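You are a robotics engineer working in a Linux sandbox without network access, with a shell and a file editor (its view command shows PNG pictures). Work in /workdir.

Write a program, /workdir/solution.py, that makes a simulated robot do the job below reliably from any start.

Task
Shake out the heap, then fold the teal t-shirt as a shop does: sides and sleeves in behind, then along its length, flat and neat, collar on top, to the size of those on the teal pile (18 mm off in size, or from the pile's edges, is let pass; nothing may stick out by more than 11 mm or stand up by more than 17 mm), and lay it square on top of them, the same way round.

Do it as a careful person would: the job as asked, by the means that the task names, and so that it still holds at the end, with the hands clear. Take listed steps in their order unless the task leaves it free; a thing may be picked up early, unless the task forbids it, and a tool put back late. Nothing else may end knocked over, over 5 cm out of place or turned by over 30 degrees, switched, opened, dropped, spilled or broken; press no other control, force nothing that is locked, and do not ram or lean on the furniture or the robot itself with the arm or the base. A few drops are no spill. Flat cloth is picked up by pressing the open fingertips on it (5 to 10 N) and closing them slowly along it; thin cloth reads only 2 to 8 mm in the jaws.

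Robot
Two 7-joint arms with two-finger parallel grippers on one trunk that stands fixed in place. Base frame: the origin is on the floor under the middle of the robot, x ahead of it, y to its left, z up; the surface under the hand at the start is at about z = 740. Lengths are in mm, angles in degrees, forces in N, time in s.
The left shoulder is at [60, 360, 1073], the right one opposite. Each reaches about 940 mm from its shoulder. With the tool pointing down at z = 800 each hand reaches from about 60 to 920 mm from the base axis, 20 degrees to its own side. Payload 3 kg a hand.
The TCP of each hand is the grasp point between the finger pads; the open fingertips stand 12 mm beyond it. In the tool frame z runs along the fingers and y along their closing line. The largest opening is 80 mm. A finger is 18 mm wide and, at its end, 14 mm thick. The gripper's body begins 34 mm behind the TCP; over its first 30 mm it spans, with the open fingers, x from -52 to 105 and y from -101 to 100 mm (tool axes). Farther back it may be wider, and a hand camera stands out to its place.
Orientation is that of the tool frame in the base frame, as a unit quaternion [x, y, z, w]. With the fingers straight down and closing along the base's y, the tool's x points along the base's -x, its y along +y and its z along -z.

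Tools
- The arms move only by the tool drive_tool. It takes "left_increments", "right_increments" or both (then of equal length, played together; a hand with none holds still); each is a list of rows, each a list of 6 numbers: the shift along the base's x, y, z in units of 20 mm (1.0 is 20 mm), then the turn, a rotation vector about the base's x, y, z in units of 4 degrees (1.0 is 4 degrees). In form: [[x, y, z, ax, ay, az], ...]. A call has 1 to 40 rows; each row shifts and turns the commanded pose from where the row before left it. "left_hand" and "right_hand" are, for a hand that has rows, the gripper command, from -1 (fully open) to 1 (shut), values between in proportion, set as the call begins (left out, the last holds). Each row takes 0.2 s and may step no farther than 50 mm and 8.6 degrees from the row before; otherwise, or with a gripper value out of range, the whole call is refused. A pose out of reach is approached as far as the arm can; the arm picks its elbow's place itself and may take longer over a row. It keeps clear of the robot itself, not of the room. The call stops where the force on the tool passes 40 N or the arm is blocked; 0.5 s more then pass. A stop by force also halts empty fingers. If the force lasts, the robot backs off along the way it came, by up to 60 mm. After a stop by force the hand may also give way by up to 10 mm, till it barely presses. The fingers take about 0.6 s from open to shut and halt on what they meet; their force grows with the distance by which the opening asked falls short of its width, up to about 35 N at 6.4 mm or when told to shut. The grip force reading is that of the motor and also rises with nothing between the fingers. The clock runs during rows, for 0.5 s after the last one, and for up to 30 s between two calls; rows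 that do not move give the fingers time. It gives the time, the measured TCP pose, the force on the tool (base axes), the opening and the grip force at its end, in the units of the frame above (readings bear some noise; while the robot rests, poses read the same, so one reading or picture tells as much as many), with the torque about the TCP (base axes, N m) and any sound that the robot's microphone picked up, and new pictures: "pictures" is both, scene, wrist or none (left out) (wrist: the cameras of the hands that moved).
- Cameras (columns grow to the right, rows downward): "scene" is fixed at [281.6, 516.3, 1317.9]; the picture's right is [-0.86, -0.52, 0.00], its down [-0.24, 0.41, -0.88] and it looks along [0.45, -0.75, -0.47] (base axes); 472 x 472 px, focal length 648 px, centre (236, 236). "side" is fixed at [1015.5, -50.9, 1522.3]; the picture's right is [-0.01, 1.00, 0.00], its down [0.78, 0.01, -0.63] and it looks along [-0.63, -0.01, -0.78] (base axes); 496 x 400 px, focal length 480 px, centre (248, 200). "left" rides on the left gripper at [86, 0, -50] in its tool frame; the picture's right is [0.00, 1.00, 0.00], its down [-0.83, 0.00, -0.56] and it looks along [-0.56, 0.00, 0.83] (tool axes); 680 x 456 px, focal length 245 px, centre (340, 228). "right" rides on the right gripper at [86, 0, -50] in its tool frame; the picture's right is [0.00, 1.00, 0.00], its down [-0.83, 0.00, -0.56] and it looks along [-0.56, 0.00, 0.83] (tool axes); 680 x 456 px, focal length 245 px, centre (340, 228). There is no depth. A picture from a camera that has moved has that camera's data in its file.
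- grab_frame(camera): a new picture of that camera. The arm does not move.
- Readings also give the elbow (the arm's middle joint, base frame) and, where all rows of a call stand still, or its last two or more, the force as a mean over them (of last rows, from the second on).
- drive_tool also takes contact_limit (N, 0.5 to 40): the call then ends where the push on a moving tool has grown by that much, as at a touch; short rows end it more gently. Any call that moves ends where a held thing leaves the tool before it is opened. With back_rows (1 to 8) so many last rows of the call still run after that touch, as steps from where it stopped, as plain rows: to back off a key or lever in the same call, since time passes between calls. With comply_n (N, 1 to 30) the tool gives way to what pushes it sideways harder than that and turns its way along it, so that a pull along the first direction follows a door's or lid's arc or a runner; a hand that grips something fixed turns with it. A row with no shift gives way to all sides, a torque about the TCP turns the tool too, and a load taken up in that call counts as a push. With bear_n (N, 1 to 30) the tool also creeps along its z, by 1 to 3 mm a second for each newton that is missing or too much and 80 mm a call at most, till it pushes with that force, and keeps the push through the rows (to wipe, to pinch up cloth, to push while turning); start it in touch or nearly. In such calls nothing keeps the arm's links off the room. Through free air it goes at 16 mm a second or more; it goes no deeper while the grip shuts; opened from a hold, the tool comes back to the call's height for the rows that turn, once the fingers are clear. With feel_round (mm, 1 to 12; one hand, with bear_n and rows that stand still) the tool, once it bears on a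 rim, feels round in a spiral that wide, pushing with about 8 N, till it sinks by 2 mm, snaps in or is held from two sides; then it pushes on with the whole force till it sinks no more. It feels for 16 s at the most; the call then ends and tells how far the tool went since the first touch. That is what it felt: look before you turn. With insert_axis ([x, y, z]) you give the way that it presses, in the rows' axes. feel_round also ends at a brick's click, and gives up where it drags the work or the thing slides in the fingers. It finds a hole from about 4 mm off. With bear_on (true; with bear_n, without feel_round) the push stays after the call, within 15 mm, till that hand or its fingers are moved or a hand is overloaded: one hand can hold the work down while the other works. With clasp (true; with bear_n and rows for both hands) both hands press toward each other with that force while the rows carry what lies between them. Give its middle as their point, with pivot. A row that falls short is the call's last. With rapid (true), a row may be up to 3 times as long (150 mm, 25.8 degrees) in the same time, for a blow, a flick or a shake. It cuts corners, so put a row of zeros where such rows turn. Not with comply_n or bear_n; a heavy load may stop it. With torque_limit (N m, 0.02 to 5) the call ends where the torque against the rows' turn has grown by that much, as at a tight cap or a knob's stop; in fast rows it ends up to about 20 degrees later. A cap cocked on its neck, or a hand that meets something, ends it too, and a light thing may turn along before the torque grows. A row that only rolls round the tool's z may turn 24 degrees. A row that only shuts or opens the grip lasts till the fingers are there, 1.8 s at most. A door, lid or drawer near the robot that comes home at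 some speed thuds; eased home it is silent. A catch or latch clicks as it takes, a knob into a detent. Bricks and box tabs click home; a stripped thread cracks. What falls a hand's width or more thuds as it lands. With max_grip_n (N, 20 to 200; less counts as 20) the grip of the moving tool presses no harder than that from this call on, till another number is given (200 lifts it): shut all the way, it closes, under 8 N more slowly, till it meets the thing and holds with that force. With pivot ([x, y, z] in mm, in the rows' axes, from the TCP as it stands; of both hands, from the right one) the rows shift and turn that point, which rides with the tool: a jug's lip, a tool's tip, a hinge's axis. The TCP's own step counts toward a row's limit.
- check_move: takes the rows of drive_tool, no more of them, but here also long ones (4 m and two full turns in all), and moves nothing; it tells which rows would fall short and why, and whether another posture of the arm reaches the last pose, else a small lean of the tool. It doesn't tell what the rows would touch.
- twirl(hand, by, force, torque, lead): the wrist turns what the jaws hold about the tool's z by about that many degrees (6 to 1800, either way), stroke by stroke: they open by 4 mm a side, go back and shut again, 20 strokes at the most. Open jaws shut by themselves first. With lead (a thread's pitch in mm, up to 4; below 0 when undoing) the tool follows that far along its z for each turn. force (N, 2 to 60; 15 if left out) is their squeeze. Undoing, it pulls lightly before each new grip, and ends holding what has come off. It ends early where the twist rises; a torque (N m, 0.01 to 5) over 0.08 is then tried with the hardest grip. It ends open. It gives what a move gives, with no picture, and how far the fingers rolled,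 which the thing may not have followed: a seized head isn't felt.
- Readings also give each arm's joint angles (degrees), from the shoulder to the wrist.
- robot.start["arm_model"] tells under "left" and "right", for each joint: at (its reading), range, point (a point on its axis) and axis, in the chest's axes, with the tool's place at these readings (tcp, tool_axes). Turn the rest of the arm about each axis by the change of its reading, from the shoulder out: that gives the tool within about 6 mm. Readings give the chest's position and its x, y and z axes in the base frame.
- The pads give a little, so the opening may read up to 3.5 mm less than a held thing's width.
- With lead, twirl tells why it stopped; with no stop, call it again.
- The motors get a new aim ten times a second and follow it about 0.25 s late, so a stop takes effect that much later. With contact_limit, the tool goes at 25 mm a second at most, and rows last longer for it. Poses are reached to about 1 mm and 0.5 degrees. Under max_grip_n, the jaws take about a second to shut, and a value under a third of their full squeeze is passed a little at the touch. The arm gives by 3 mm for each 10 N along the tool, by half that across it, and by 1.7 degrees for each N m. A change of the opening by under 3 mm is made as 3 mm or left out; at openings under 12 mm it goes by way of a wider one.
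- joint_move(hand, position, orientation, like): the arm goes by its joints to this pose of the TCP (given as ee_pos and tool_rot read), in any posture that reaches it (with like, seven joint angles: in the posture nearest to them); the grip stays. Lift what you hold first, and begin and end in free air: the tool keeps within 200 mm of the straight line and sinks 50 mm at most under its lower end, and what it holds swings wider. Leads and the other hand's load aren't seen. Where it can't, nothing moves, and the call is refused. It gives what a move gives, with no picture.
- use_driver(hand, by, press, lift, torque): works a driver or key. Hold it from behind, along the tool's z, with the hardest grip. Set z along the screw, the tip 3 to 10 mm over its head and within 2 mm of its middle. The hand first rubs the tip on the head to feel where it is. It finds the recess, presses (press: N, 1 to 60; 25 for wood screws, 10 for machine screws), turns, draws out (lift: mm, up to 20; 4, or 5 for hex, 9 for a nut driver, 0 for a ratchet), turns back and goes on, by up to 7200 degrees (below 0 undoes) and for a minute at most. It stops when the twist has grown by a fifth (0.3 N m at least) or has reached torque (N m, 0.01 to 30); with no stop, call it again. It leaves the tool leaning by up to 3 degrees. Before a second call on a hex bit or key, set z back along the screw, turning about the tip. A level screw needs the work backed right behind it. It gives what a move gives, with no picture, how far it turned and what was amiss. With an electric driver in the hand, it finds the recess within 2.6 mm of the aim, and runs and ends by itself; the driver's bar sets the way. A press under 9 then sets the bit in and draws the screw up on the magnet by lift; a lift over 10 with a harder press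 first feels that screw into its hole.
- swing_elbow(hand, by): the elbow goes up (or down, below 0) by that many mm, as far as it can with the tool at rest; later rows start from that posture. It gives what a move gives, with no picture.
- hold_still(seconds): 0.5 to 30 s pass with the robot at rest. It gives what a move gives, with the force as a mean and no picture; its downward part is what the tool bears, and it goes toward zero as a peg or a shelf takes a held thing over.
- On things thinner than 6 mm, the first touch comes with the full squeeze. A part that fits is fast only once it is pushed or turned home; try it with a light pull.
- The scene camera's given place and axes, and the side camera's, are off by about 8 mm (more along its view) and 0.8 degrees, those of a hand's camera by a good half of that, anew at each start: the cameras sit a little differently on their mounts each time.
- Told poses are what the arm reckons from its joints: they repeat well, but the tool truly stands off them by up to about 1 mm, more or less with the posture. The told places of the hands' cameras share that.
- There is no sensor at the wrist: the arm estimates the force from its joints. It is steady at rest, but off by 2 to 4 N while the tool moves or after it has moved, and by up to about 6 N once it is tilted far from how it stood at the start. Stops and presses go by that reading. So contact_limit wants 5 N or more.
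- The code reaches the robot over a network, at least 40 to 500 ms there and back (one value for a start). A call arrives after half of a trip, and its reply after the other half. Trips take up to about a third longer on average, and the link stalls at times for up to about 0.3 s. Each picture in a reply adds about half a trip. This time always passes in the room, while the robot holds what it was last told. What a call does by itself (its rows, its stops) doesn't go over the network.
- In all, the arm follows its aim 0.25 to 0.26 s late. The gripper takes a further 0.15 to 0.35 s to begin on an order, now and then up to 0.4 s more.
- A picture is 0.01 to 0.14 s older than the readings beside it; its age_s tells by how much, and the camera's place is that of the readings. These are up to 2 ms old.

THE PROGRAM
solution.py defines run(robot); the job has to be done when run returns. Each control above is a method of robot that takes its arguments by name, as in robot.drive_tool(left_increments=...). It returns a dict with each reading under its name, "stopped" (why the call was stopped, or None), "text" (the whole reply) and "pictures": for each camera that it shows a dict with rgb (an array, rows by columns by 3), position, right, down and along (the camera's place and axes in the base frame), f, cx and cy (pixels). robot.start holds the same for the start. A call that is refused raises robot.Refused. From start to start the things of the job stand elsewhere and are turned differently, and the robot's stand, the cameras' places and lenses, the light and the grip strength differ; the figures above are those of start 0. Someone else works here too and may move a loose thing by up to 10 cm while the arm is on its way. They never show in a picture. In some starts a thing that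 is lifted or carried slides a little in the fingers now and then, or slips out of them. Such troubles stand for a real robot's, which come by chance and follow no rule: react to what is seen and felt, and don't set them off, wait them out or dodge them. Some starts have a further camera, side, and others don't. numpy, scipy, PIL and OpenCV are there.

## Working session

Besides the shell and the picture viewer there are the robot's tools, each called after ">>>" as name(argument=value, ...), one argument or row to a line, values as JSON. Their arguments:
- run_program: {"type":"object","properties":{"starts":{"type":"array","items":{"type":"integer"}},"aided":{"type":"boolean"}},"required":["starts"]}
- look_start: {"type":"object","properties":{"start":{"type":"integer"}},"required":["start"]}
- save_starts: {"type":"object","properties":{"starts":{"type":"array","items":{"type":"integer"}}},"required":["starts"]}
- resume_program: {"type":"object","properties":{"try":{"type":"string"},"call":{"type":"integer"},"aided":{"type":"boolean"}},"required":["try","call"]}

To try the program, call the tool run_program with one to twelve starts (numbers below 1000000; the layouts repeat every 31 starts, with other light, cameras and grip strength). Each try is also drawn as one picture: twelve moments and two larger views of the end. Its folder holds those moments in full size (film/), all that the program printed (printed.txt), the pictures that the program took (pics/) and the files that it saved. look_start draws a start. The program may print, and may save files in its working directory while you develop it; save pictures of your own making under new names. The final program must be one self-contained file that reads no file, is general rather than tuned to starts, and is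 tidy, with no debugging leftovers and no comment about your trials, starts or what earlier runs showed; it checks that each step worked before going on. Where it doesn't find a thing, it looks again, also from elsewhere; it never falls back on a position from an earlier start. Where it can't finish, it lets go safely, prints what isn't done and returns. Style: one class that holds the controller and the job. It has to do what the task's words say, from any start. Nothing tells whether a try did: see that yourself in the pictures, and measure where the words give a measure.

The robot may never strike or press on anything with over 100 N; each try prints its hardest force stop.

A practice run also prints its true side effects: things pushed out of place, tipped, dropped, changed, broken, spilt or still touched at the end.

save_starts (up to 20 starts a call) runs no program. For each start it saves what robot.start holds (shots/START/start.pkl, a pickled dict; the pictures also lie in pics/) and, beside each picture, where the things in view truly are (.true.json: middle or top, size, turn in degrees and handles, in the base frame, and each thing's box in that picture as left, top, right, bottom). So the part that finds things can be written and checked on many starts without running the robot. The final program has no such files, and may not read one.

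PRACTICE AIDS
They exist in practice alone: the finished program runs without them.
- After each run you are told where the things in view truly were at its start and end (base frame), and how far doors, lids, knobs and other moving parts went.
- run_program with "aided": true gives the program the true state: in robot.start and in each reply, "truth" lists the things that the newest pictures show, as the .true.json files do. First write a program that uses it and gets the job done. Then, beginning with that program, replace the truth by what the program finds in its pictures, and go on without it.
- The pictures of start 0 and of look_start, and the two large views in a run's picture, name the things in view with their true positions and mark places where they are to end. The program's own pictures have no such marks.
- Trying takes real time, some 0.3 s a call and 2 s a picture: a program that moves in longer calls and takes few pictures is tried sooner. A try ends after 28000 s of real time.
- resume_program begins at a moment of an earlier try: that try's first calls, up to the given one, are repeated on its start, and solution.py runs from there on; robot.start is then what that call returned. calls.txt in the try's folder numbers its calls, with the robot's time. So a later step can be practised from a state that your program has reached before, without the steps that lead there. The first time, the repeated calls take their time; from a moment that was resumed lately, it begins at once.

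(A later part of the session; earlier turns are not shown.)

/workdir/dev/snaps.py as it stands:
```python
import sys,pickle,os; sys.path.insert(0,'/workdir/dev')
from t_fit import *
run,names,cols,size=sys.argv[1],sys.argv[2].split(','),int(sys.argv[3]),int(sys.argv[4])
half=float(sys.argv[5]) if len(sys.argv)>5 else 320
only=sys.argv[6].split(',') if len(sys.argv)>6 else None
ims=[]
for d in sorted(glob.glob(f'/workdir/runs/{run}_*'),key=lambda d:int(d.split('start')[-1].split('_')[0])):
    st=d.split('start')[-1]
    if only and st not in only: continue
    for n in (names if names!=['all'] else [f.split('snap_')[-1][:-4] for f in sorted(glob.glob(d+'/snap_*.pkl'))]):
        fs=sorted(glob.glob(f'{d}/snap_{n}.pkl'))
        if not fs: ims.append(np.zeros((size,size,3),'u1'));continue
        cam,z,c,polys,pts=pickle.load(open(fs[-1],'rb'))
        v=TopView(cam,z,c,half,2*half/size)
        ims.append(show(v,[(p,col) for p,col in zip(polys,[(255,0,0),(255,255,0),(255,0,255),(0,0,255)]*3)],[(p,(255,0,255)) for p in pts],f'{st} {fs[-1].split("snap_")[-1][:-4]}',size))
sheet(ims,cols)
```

>>> run_program(
  starts=[0,1,2,3,5,9,11,12,13,14,18,10],
  aided=true,
)

```text
start 0: the program ran to its end; ended at 336 s after 150 calls; force stops 0; side effects: none; picture: runs/043_start0/film.png
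truly, at the start (base frame, mm): teal t-shirt middle [666.0, 7.0, 770.0], its own corners (two of the hem, then the upper outer ends) [[593.0, 38.0, 742.0], [651.0, -20.0, 745.0], [642.0, -76.0, 741.0], [625.0, 103.0, 741.0]], the middle of its top edge [761.0, -32.0, 749.0], 18% lying open; folded teal t-shirt middle [652.0, -269.0, 771.0], turned -82.0 degrees; folded teal t-shirt middle [664.0, -259.0, 750.0], turned -85.0 degrees
truly, at the end (base frame, mm): teal t-shirt middle [596.0, 107.0, 748.0], its own corners (two of the hem, then the upper outer ends) [[787.0, 276.0, 742.0], [493.0, 371.0, 759.0], [681.0, 86.0, 754.0], [714.0, -103.0, 741.0]], the middle of its top edge [512.0, -88.0, 763.0], 64% lying open; folded teal t-shirt middle [652.0, -269.0, 771.0], turned -82.0 degrees; folded teal t-shirt middle [664.0, -259.0, 750.0], turned -85.0 degrees
Setback: the shirt did not fall open.
Setback: the shirt did not fall open.
Setback: the shirt did not fall open.
Setback: the hands did not hold a sleeve and the hem.
Setback: the hands did not hold a sleeve and the hem.
Setback: the hands did not hold a sleeve and the hem.
Setback: the hands did not hold a sleeve and the hem.
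Setback: the hands did not hold a sleeve and the hem.
Not done: flat.

start 1: the program ran to its end; ended at 101 s after 43 calls; force stops 0; side effects: none; picture: runs/043_start1/film.png
truly, at the start (base frame, mm): teal t-shirt middle [431.0, -31.0, 770.0], its own corners (two of the hem, then the upper outer ends) [[354.0, -8.0, 742.0], [419.0, -59.0, 745.0], [416.0, -116.0, 741.0], [379.0, 60.0, 741.0]], the middle of its top edge [529.0, -60.0, 749.0], 18% lying open; folded teal t-shirt middle [476.0, -321.0, 771.0], turned -90.0 degrees; folded teal t-shirt middle [485.0, -317.0, 750.0], turned -92.0 degrees
truly, at the end (base frame, mm): teal t-shirt middle [537.0, 117.0, 744.0], its own corners (two of the hem, then the upper outer ends) [[387.0, -136.0, 742.0], [696.0, -127.0, 750.0], [559.0, 237.0, 752.0], [300.0, 235.0, 743.0]], the middle of its top edge [562.0, 334.0, 742.0], 85% lying open; folded teal t-shirt middle [476.0, -321.0, 771.0], turned -90.0 degrees; folded teal t-shirt middle [485.0, -317.0, 750.0], turned -92.0 degrees

start 2: the program ran to its end; ended at 127 s after 56 calls; force stops 0; side effects: none; picture: runs/043_start2/film.png
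truly, at the start (base frame, mm): teal t-shirt middle [666.0, 5.0, 770.0], its own corners (two of the hem, then the upper outer ends) [[601.0, 53.0, 742.0], [645.0, -17.0, 745.0], [622.0, -70.0, 741.0], [648.0, 109.0, 741.0]], the middle of its top edge [748.0, -54.0, 749.0], 18% lying open; folded teal t-shirt middle [648.0, -283.0, 771.0], turned -81.0 degrees; folded teal t-shirt middle [660.0, -271.0, 750.0], turned -83.0 degrees
truly, at the end (base frame, mm): teal t-shirt middle [659.0, 134.0, 744.0], its own corners (two of the hem, then the upper outer ends) [[516.0, -118.0, 742.0], [812.0, -104.0, 749.0], [666.0, 255.0, 751.0], [430.0, 256.0, 723.0]], the middle of its top edge [692.0, 349.0, 742.0], 83% lying open; folded teal t-shirt middle [648.0, -283.0, 771.0], turned -81.0 degrees; folded teal t-shirt middle [660.0, -271.0, 750.0], turned -83.0 degrees
Setback: the shirt did not fall open.

start 3: the program ran to its end; ended at 108 s after 46 calls; force stops 0; side effects: none; picture: runs/043_start3/film.png
truly, at the start (base frame, mm): teal t-shirt middle [511.0, 6.0, 770.0], its own corners (two of the hem, then the upper outer ends) [[448.0, 56.0, 742.0], [489.0, -15.0, 745.0], [465.0, -67.0, 741.0], [496.0, 110.0, 741.0]], the middle of its top edge [592.0, -56.0, 749.0], 18% lying open; folded teal t-shirt middle [576.0, -276.0, 771.0], turned -83.0 degrees; folded teal t-shirt middle [588.0, -266.0, 750.0], turned -86.0 degrees
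truly, at the end (base frame, mm): teal t-shirt middle [612.0, 139.0, 744.0], its own corners (two of the hem, then the upper outer ends) [[449.0, -103.0, 748.0], [793.0, -112.0, 745.0], [665.0, 252.0, 742.0], [362.0, 263.0, 750.0]], the middle of its top edge [628.0, 358.0, 742.0], 87% lying open; folded teal t-shirt middle [576.0, -276.0, 771.0], turned -83.0 degrees; folded teal t-shirt middle [588.0, -266.0, 750.0], turned -86.0 degrees
Setback: the shirt did not fall open.

start 5: the program ran to its end; ended at 195 s after 85 calls; force stops 0; side effects: none; picture: runs/043_start5/film.png
truly, at the start (base frame, mm): teal t-shirt middle [675.0, -41.0, 770.0], its own corners (two of the hem, then the upper outer ends) [[597.0, -21.0, 742.0], [665.0, -69.0, 745.0], [665.0, -126.0, 741.0], [619.0, 48.0, 741.0]], the middle of its top edge [775.0, -64.0, 749.0], 18% lying open; folded teal t-shirt middle [656.0, -280.0, 771.0], turned -100.0 degrees; folded teal t-shirt middle [665.0, -284.0, 750.0], turned -102.0 degrees
truly, at the end (base frame, mm): teal t-shirt middle [677.0, 123.0, 747.0], its own corners (two of the hem, then the upper outer ends) [[553.0, -102.0, 743.0], [813.0, -61.0, 746.0], [728.0, 235.0, 743.0], [429.0, 179.0, 745.0]], the middle of its top edge [666.0, 337.0, 761.0], 78% lying open; folded teal t-shirt middle [656.0, -280.0, 771.0], turned -100.0 degrees; folded teal t-shirt middle [665.0, -284.0, 750.0], turned -102.0 degrees
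Setback: the shirt does not lie flat.
Setback: the hands did not hold a sleeve and the hem.

start 9: the program ran to its end; ended at 94 s after 41 calls; force stops 1, the hardest at 40 N; side effects: none; picture: runs/043_start9/film.png
truly, at the start (base frame, mm): teal t-shirt middle [670.0, 53.0, 770.0], its own corners (two of the hem, then the upper outer ends) [[591.0, 41.0, 742.0], [671.0, 22.0, 745.0], [693.0, -30.0, 741.0], [584.0, 113.0, 741.0]], the middle of its top edge [771.0, 70.0, 749.0], 18% lying open; folded teal t-shirt middle [633.0, -215.0, 771.0], turned -91.0 degrees; folded teal t-shirt middle [642.0, -212.0, 750.0], turned -93.0 degrees
truly, at the end (base frame, mm): teal t-shirt middle [660.0, 188.0, 744.0], its own corners (two of the hem, then the upper outer ends) [[511.0, -61.0, 742.0], [825.0, -57.0, 742.0], [702.0, 299.0, 742.0], [417.0, 302.0, 754.0]], the middle of its top edge [679.0, 407.0, 742.0], 86% lying open; folded teal t-shirt middle [633.0, -215.0, 771.0], turned -91.0 degrees; folded teal t-shirt middle [642.0, -212.0, 750.0], turned -93.0 degrees

start 11: the program ran to its end; ended at 296 s after 117 calls; force stops 0; side effects: none; picture: runs/043_start11/film.png
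truly, at the start (base frame, mm): teal t-shirt middle [660.0, 63.0, 770.0], its own corners (two of the hem, then the upper outer ends) [[579.0, 69.0, 742.0], [654.0, 33.0, 745.0], [664.0, -23.0, 741.0], [588.0, 141.0, 741.0]], the middle of its top edge [761.0, 58.0, 749.0], 18% lying open; folded teal t-shirt middle [680.0, -226.0, 771.0], turned -80.0 degrees; folded teal t-shirt middle [692.0, -214.0, 750.0], turned -83.0 degrees
truly, at the end (base frame, mm): teal t-shirt middle [674.0, 161.0, 745.0], its own corners (two of the hem, then the upper outer ends) [[530.0, -82.0, 742.0], [820.0, -15.0, 742.0], [758.0, 246.0, 741.0], [416.0, 289.0, 746.0]], the middle of its top edge [690.0, 371.0, 742.0], 80% lying open; folded teal t-shirt middle [680.0, -226.0, 771.0], turned -80.0 degrees; folded teal t-shirt middle [692.0, -214.0, 750.0], turned -83.0 degrees
Setback: the hands did not hold a sleeve and the hem.
Setback: the hands did not hold a sleeve and the hem.
Setback: the hands did not hold a sleeve and the hem.
Setback: the hands did not hold a sleeve and the hem.

start 12: the program ran to its end; ended at 154 s after 56 calls; force stops 0; side effects: none; picture: runs/043_start12/film.png
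truly, at the start (base frame, mm): teal t-shirt middle [683.0, -41.0, 770.0], its own corners (two of the hem, then the upper outer ends) [[614.0, 1.0, 742.0], [663.0, -66.0, 745.0], [646.0, -120.0, 741.0], [655.0, 60.0, 741.0]], the middle of its top edge [770.0, -94.0, 749.0], 18% lying open; folded teal t-shirt middle [612.0, -330.0, 771.0], turned -83.0 degrees; folded teal t-shirt middle [624.0, -320.0, 750.0], turned -86.0 degrees
truly, at the end (base frame, mm): teal t-shirt middle [653.0, 120.0, 743.0], its own corners (two of the hem, then the upper outer ends) [[492.0, -135.0, 742.0], [826.0, -131.0, 757.0], [668.0, 230.0, 752.0], [432.0, 249.0, 707.0]], the middle of its top edge [681.0, 336.0, 742.0], 85% lying open; folded teal t-shirt middle [612.0, -330.0, 771.0], turned -83.0 degrees; folded teal t-shirt middle [624.0, -320.0, 750.0], turned -86.0 degrees
Setback: the shirt did not fall open.

start 13: the program ran to its end; ended at 112 s after 46 calls; force stops 0; side effects: none; picture: runs/043_start13/film.png
truly, at the start (base frame, mm): teal t-shirt middle [684.0, -28.0, 770.0], its own corners (two of the hem, then the upper outer ends) [[621.0, 22.0, 742.0], [662.0, -50.0, 745.0], [638.0, -102.0, 741.0], [669.0, 75.0, 741.0]], the middle of its top edge [764.0, -91.0, 749.0], 18% lying open; folded teal t-shirt middle [773.0, -313.0, 771.0], turned -98.0 degrees
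truly, at the end (base frame, mm): teal t-shirt middle [657.0, 116.0, 740.0], its own corners (two of the hem, then the upper outer ends) [[506.0, -134.0, 752.0], [826.0, -118.0, 751.0], [707.0, 223.0, 741.0], [468.0, 218.0, 655.0]], the middle of its top edge [657.0, 336.0, 743.0], 84% lying open; folded teal t-shirt middle [773.0, -313.0, 771.0], turned -98.0 degrees; folded teal t-shirt middle [782.0, -318.0, 750.0], turned -100.0 degrees
Setback: the shirt did not fall open.

start 14: the program ran to its end; ended at 91 s after 40 calls; force stops 0; side effects: none; picture: runs/043_start14/film.png
truly, at the start (base frame, mm): teal t-shirt middle [678.0, -37.0, 770.0], its own corners (two of the hem, then the upper outer ends) [[605.0, -5.0, 742.0], [663.0, -64.0, 745.0], [653.0, -120.0, 741.0], [638.0, 60.0, 741.0]], the middle of its top edge [772.0, -77.0, 749.0], 18% lying open; folded teal t-shirt middle [720.0, -341.0, 771.0], turned -89.0 degrees; folded teal t-shirt middle [728.0, -337.0, 750.0], turned -92.0 degrees
truly, at the end (base frame, mm): teal t-shirt middle [655.0, 112.0, 743.0], its own corners (two of the hem, then the upper outer ends) [[511.0, -138.0, 742.0], [827.0, -131.0, 750.0], [711.0, 234.0, 741.0], [425.0, 221.0, 710.0]], the middle of its top edge [668.0, 330.0, 742.0], 86% lying open; folded teal t-shirt middle [720.0, -341.0, 771.0], turned -89.0 degrees; folded teal t-shirt middle [728.0, -337.0, 750.0], turned -92.0 degrees

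start 18: the program ran to its end; ended at 103 s after 46 calls; force stops 0; side effects: none; picture: runs/043_start18/film.png
truly, at the start (base frame, mm): teal t-shirt middle [594.0, 110.0, 770.0], its own corners (two of the hem, then the upper outer ends) [[517.0, 134.0, 742.0], [582.0, 82.0, 745.0], [579.0, 25.0, 741.0], [543.0, 202.0, 741.0]], the middle of its top edge [692.0, 81.0, 749.0], 18% lying open; folded teal t-shirt middle [572.0, -134.0, 771.0], turned -91.0 degrees; folded teal t-shirt middle [581.0, -131.0, 750.0], turned -93.0 degrees
truly, at the end (base frame, mm): teal t-shirt middle [618.0, 269.0, 744.0], its own corners (two of the hem, then the upper outer ends) [[485.0, 13.0, 742.0], [789.0, 56.0, 751.0], [660.0, 382.0, 742.0], [362.0, 382.0, 749.0]], the middle of its top edge [628.0, 484.0, 742.0], 82% lying open; folded teal t-shirt middle [572.0, -134.0, 771.0], turned -91.0 degrees; folded teal t-shirt middle [581.0, -131.0, 750.0], turned -93.0 degrees
Setback: the shirt did not fall open.

start 10: the program ran to its end; ended at 237 s after 98 calls; force stops 0; side effects: none; picture: runs/043_start10/film.png
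truly, at the start (base frame, mm): teal t-shirt middle [539.0, 95.0, 770.0], its own corners (two of the hem, then the upper outer ends) [[472.0, 140.0, 742.0], [518.0, 72.0, 745.0], [499.0, 18.0, 741.0], [516.0, 198.0, 741.0]], the middle of its top edge [624.0, 39.0, 749.0], 18% lying open; folded teal t-shirt middle [525.0, -174.0, 771.0], turned -87.0 degrees; folded teal t-shirt middle [535.0, -168.0, 750.0], turned -90.0 degrees
truly, at the end (base frame, mm): teal t-shirt middle [563.0, 226.0, 744.0], its own corners (two of the hem, then the upper outer ends) [[414.0, -30.0, 742.0], [719.0, -18.0, 754.0], [581.0, 350.0, 754.0], [325.0, 340.0, 747.0]], the middle of its top edge [589.0, 444.0, 742.0], 84% lying open; folded teal t-shirt middle [525.0, -174.0, 771.0], turned -87.0 degrees; folded teal t-shirt middle [535.0, -168.0, 750.0], turned -90.0 degrees
Setback: the shirt did not fall open.
Setback: the hands did not hold a sleeve and the hem.
Setback: the hands did not hold a sleeve and the hem.
```

```bash
cd /workdir; python3 dev/taillen.py 043 | sort -k3,3n -k4,4V; python3 dev/snaps.py 043 all 9 220 400 0,5,10,11
```

```text
363 043 0 #14 L neck 78 w2.7 |  | 
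318 043 0 #27 L hemA 21 w3.2 |  | 
275 043 0 #40 L slvB 169 w3.0 |  | 
444 043 0 #53 L hemB 90 w3.0 | R neck 15 w3.2 | 0.51
465 043 0 #74 L neck 12 w3.0 | R hemB 36 w3.5 | 0.78
477 043 0 #95 L hemB 46 w2.7 | R neck 22 w3.8 | 0.6 
463 043 0 #116 L neck 10 w2.7 | R hemB 35 w3.0 | 0.78
489 043 0 #137 L hemB 15 w3.2 | R neck 17 w3.2 | 0.61
424 043 1 #14 L slvB 67 w2.5 | R hemA 19 w2.8 | 1.0 
297 043 2 #14 L hemA 165 w4.3 |  | 
488 043 2 #27 L slvB 83 w3.6 | R hemA 14 w2.2 | 1.0 
291 043 3 #14 L hemB 164 w3.4 |  | 
532 043 3 #27 L slvA 14 w2.5 | R hemB 17 w3.7 | 1.0 
406 043 5 #14 L neck 7 w3.7 | R hemA 19 w3.7 | 0.89
386 043 5 #45 L hemB 79 w4.1 | R slvA 47 w3.0 | 0.45
439 043 5 #66 L slvA 38 w4.1 | R hemB 45 w3.7 | 1.0 
431 043 9 #22 L slvA 22 w4.1 | R slvB 17 w3.3 | 1.0 
380 043 10 #14 L neck 77 w3.7 |  | 
509 043 10 #27 L hemA 17 w3.4 | R slvB 8 w2.6 | 0.51
496 043 10 #48 L slvA 16 w2.6 | R slvB 6 w3.1 | 0.78
489 043 10 #69 L slvB 12 w2.9 | R hemA 16 w2.4 | 1.0 
433 043 11 #14 L slvB 68 w2.4 | R slvA 13 w3.4 | 0.57
445 043 11 #35 L slvA 3 w4.6 | R slvB 17 w2.9 | 0.53
519 043 11 #56 L slvB 17 w2.8 | R hemA 18 w2.4 | 0.65
467 043 11 #77 L hemA 31 w3.9 | R slvB 73 w2.8 | 0.43
496 043 11 #98 L slvA 6 w2.7 | R hemB 24 w3.9 | 1.0 
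310 043 12 #14 L hemA 166 w4.5 |  | 
511 043 12 #27 L slvB 33 w3.1 | R hemA 15 w2.1 | 1.0 
292 043 13 #14 L hemB 163 w3.4 |  | 
515 043 13 #27 L slvA 14 w2.6 | R hemB 16 w2.9 | 0.99
433 043 14 #21 L slvA 24 w4.4 | R hemB 21 w3.1 | 1.0 
328 043 18 #14 L neck 165 w2.7 |  | 
502 043 18 #27 L slvA 15 w2.4 | R hemB 8 w2.5 | 1.0 
```

View /tmp/m.png

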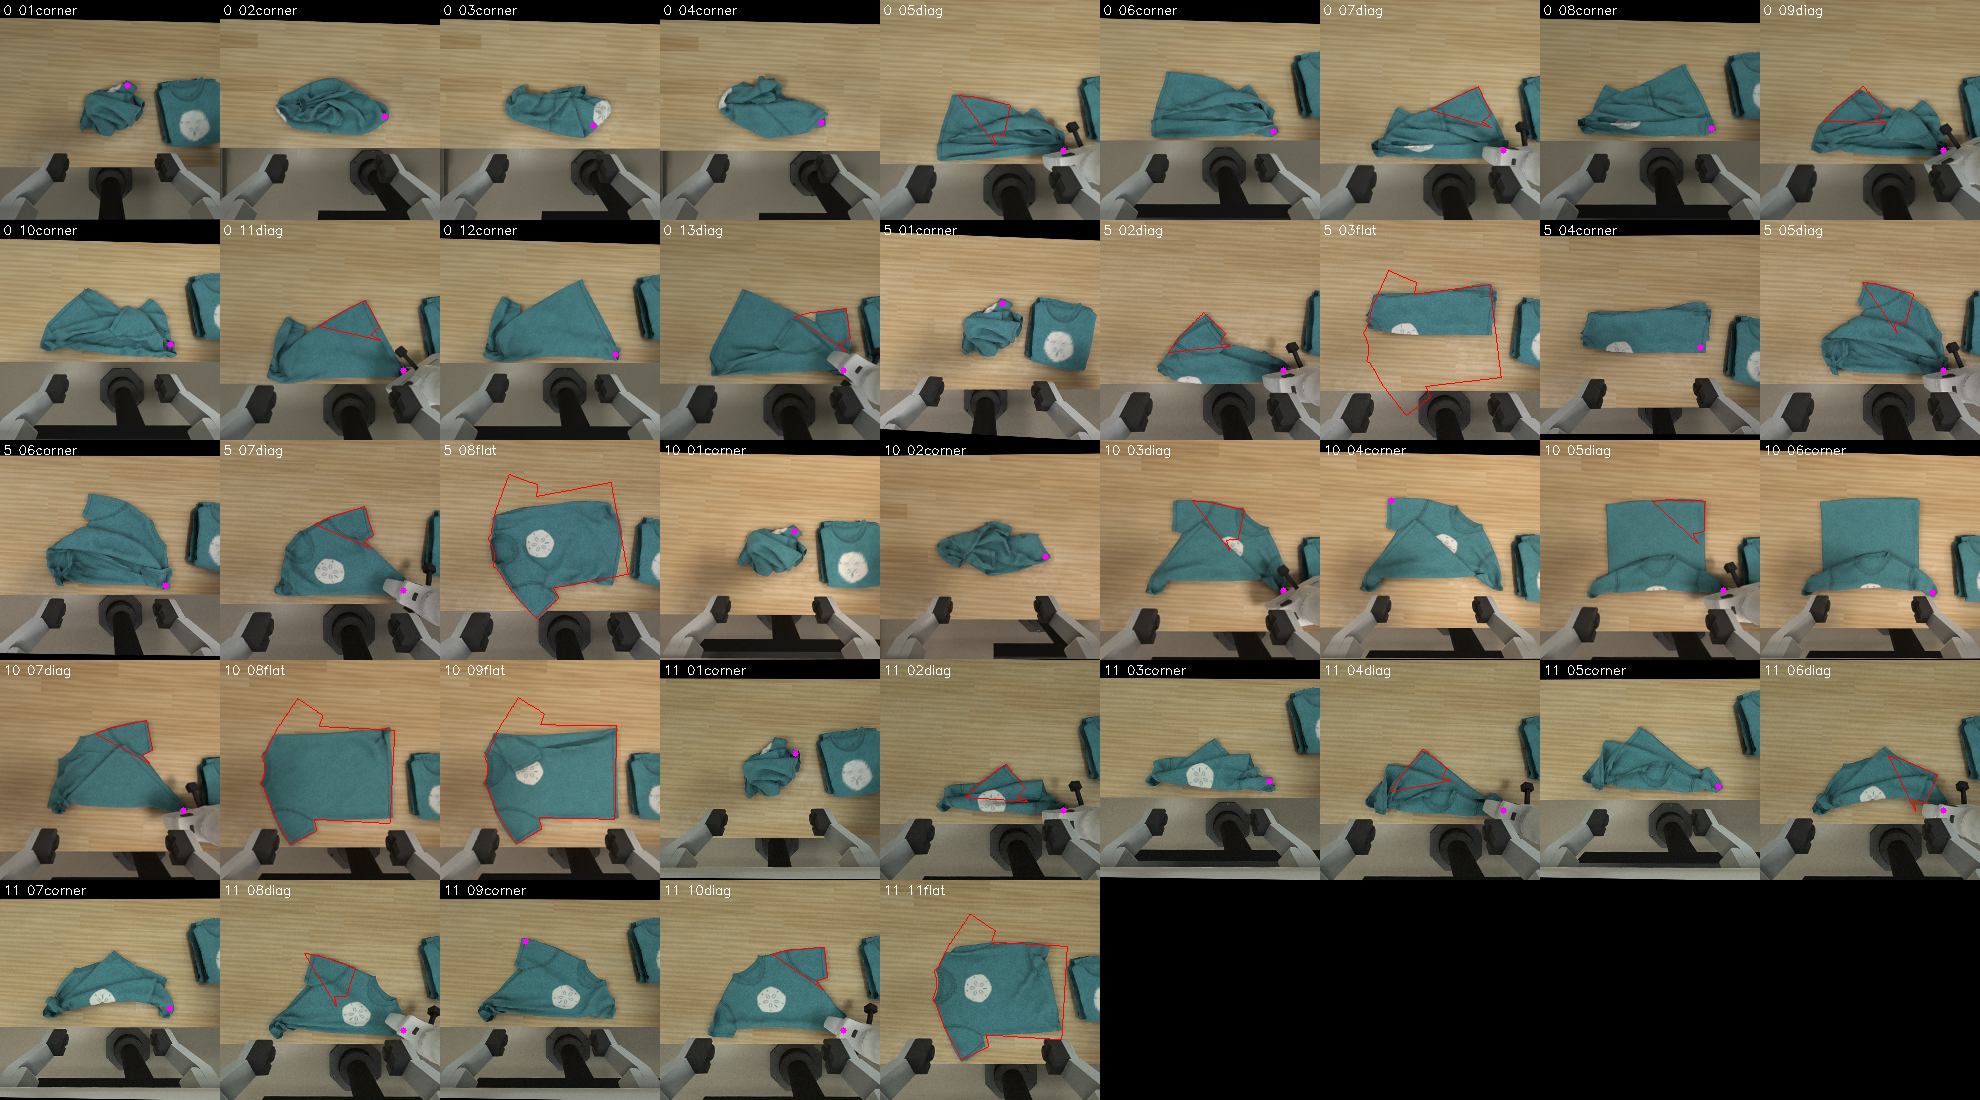

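```bash
cd /workdir; cat dev/hmap.py; for s in 6 11 19 62 71 125 139 142; do echo $s; grep 'STACK\|TRUE' runs/042_start$s/log.txt | cut -c1-170; done; python3 dev/hmap.py 4 042_start19:laid 042_start19:pat 042_start62:laid 042_start62:pat 042_start71:pat 042_start6:pat 042_start11:pat 042_start142:pat
```

```text
import sys,pickle,os; sys.path.insert(0,'/workdir/dev')
from t_fit import *
def hmap(path, half=165, step=1.0):
    cams,c,z0=pickle.load(open(path,'rb'))
    zs=np.arange(z0-8,z0+62,1.0); sc=[]
    for z in zs:
        g=[]
        for cam in cams:
            v=TopView(cam,z,c,half,step).rgb[...,1]
            v=cv2.GaussianBlur(v,(0,0),0.8)-cv2.GaussianBlur(v,(0,0),4)
            g.append(v/np.sqrt(cv2.GaussianBlur(v*v,(0,0),4)+0.3))
        m=sum(g)
        sc.append(cv2.GaussianBlur(m*m-sum(v*v for v in g),(0,0),4.5)/(len(g)*(len(g)-1)))
    sc=np.array(sc); return zs[sc.argmax(0)]-z0, sc.max(0), TopView(cams[0],z0+22,c,half,step)
if __name__=='__main__':
    ims=[]
    for f in sys.argv[2:]:
        for p in sorted(glob.glob(f'/workdir/runs/{f.split(":")[0]}*/scan_{f.split(":")[1]}.pkl')):
            h,s,v=hmap(p)
            col=cv2.applyColorMap(np.clip(h/45*255,0,255).astype('u1'),cv2.COLORMAP_JET)[...,::-1].copy()
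            col[s<0.12]//=3
            col=np.ascontiguousarray(col.transpose(1,0,2)[::-1,::-1]); H=h.T[::-1,::-1]
            col=cv2.resize(col,None,fx=1.5,fy=1.5)
            for i in range(15,330,30):
                for j in range(15,330,30):
                    if H[i,j]>3: cv2.putText(col,str(int(H[i,j])),(int(j*1.5)-8,int(i*1.5)+4),0,0.4,(0,0,0),1)
            cv2.putText(col,p.split('runs/')[1],(3,12),0,0.45,(255,255,255),1)
            m=cv2.erode(v.teal,np.ones((15,15),'u1'))>0
            print(p.split('runs/')[1],np.percentile(h[m&(s>0.15)],[5,25,50,75,90,99]))
            ims.append(col)
    sheet(ims,int(sys.argv[1]))
6
STACK [-123, -107] [122, 106] print [[-48, -2]]
   TRUE corners [-111, -106] [114, -92] [119, 93] [-116, 93] hem [125, 73] [118, -88] neck [107, -1] top 30.0 pile [([534, -384], -98.0), ([545, -388], -100.0)]
11
STACK [-121, -108] [126, 105] print [[-49, -1]]
   TRUE corners [-115, 90] [-118, -100] [93, -104] [126, 85] hem [131, 60] [105, -76] neck [107, -6] top 32.0 pile [([680, -226], -80.0), ([692, -214], -83.0)]
19
STACK [-130, -98] [118, 116] print [[-56, 10]]
   TRUE corners [-124, 96] [-118, -96] [96, -78] [115, 76] hem [121, 58] [104, -47] neck [92, 17] top 38.0 pile [([593, -371], -81.0), ([604, -359], -84.0)]
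62
STACK [-124, -107] [116, 105] print [[-48, 1]]
   TRUE corners [-113, 99] [-120, -100] [91, -95] [115, 81] hem [113, 34] [92, -71] neck [99, -4] top 34.0 pile [([653, -269], -82.0), ([664, -259], -85.0)]
71
STACK [-126, -100] [114, 107] print [[-48, -2]]
   TRUE corners [-113, 93] [-120, -102] [97, -87] [82, 107] hem [115, 26] [102, -15] neck [100, -6] top 34.0 pile [([633, -215], -91.0), ([642, -212], -93.0)]
125
STACK [-127, -112] [114, 110] print [[-50, 1]]
   TRUE corners [-121, 100] [-117, -95] [79, -113] [81, 113] hem [108, 47] [90, -29] neck [102, 4] top 33.0 pile [([476, -321], -90.0), ([485, -317], -92.0)]
139
STACK [-126, -105] [119, 104] print [[-47, -9]]
   TRUE corners [-119, -96] [117, -83] [87, 97] [-117, 90] hem [114, 32] [119, -73] neck [105, -11] top 35.0 pile [([582, -354], -91.0), ([591, -352], -94.0)]
STACK [-129, -101] [120, 108] print [[-50, -1]]
   TRUE corners [-127, 88] [-119, -94] [93, -98] [104, 86] hem [112, 23] [107, -33] neck [101, 0] top 31.0 pile [([583, -354], -91.0), ([591, -352], -94.0)]
142
STACK [-124, -112] [121, 110] print [[-49, -7]]
   TRUE corners [-116, -106] [82, -116] [86, 110] [-115, 99] hem [101, 37] [91, -24] neck [108, -17] top 31.0 pile [([572, -134], -91.0), ([581, -132], -93.0)]
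042_start19/scan_laid.pkl [22. 28. 32. 38. 42. 49.]
042_start19/scan_pat.pkl [16. 21. 24. 27. 33. 35.]
042_start62/scan_laid.pkl [22. 26. 29. 34. 38. 43.]
042_start62/scan_pat.pkl [18. 20. 22. 24. 27. 31.]
042_start71/scan_pat.pkl [16. 20. 22. 25. 28. 32.]
042_start6/scan_pat.pkl [18. 22. 24. 25. 26. 27.]
042_start62/scan_pat.pkl [18. 20. 22. 24. 27. 31.]
042_start11/scan_pat.pkl [10. 14. 16. 18. 21. 23.]
042_start142/scan_pat.pkl [15. 19. 21. 24. 25. 29.]
```

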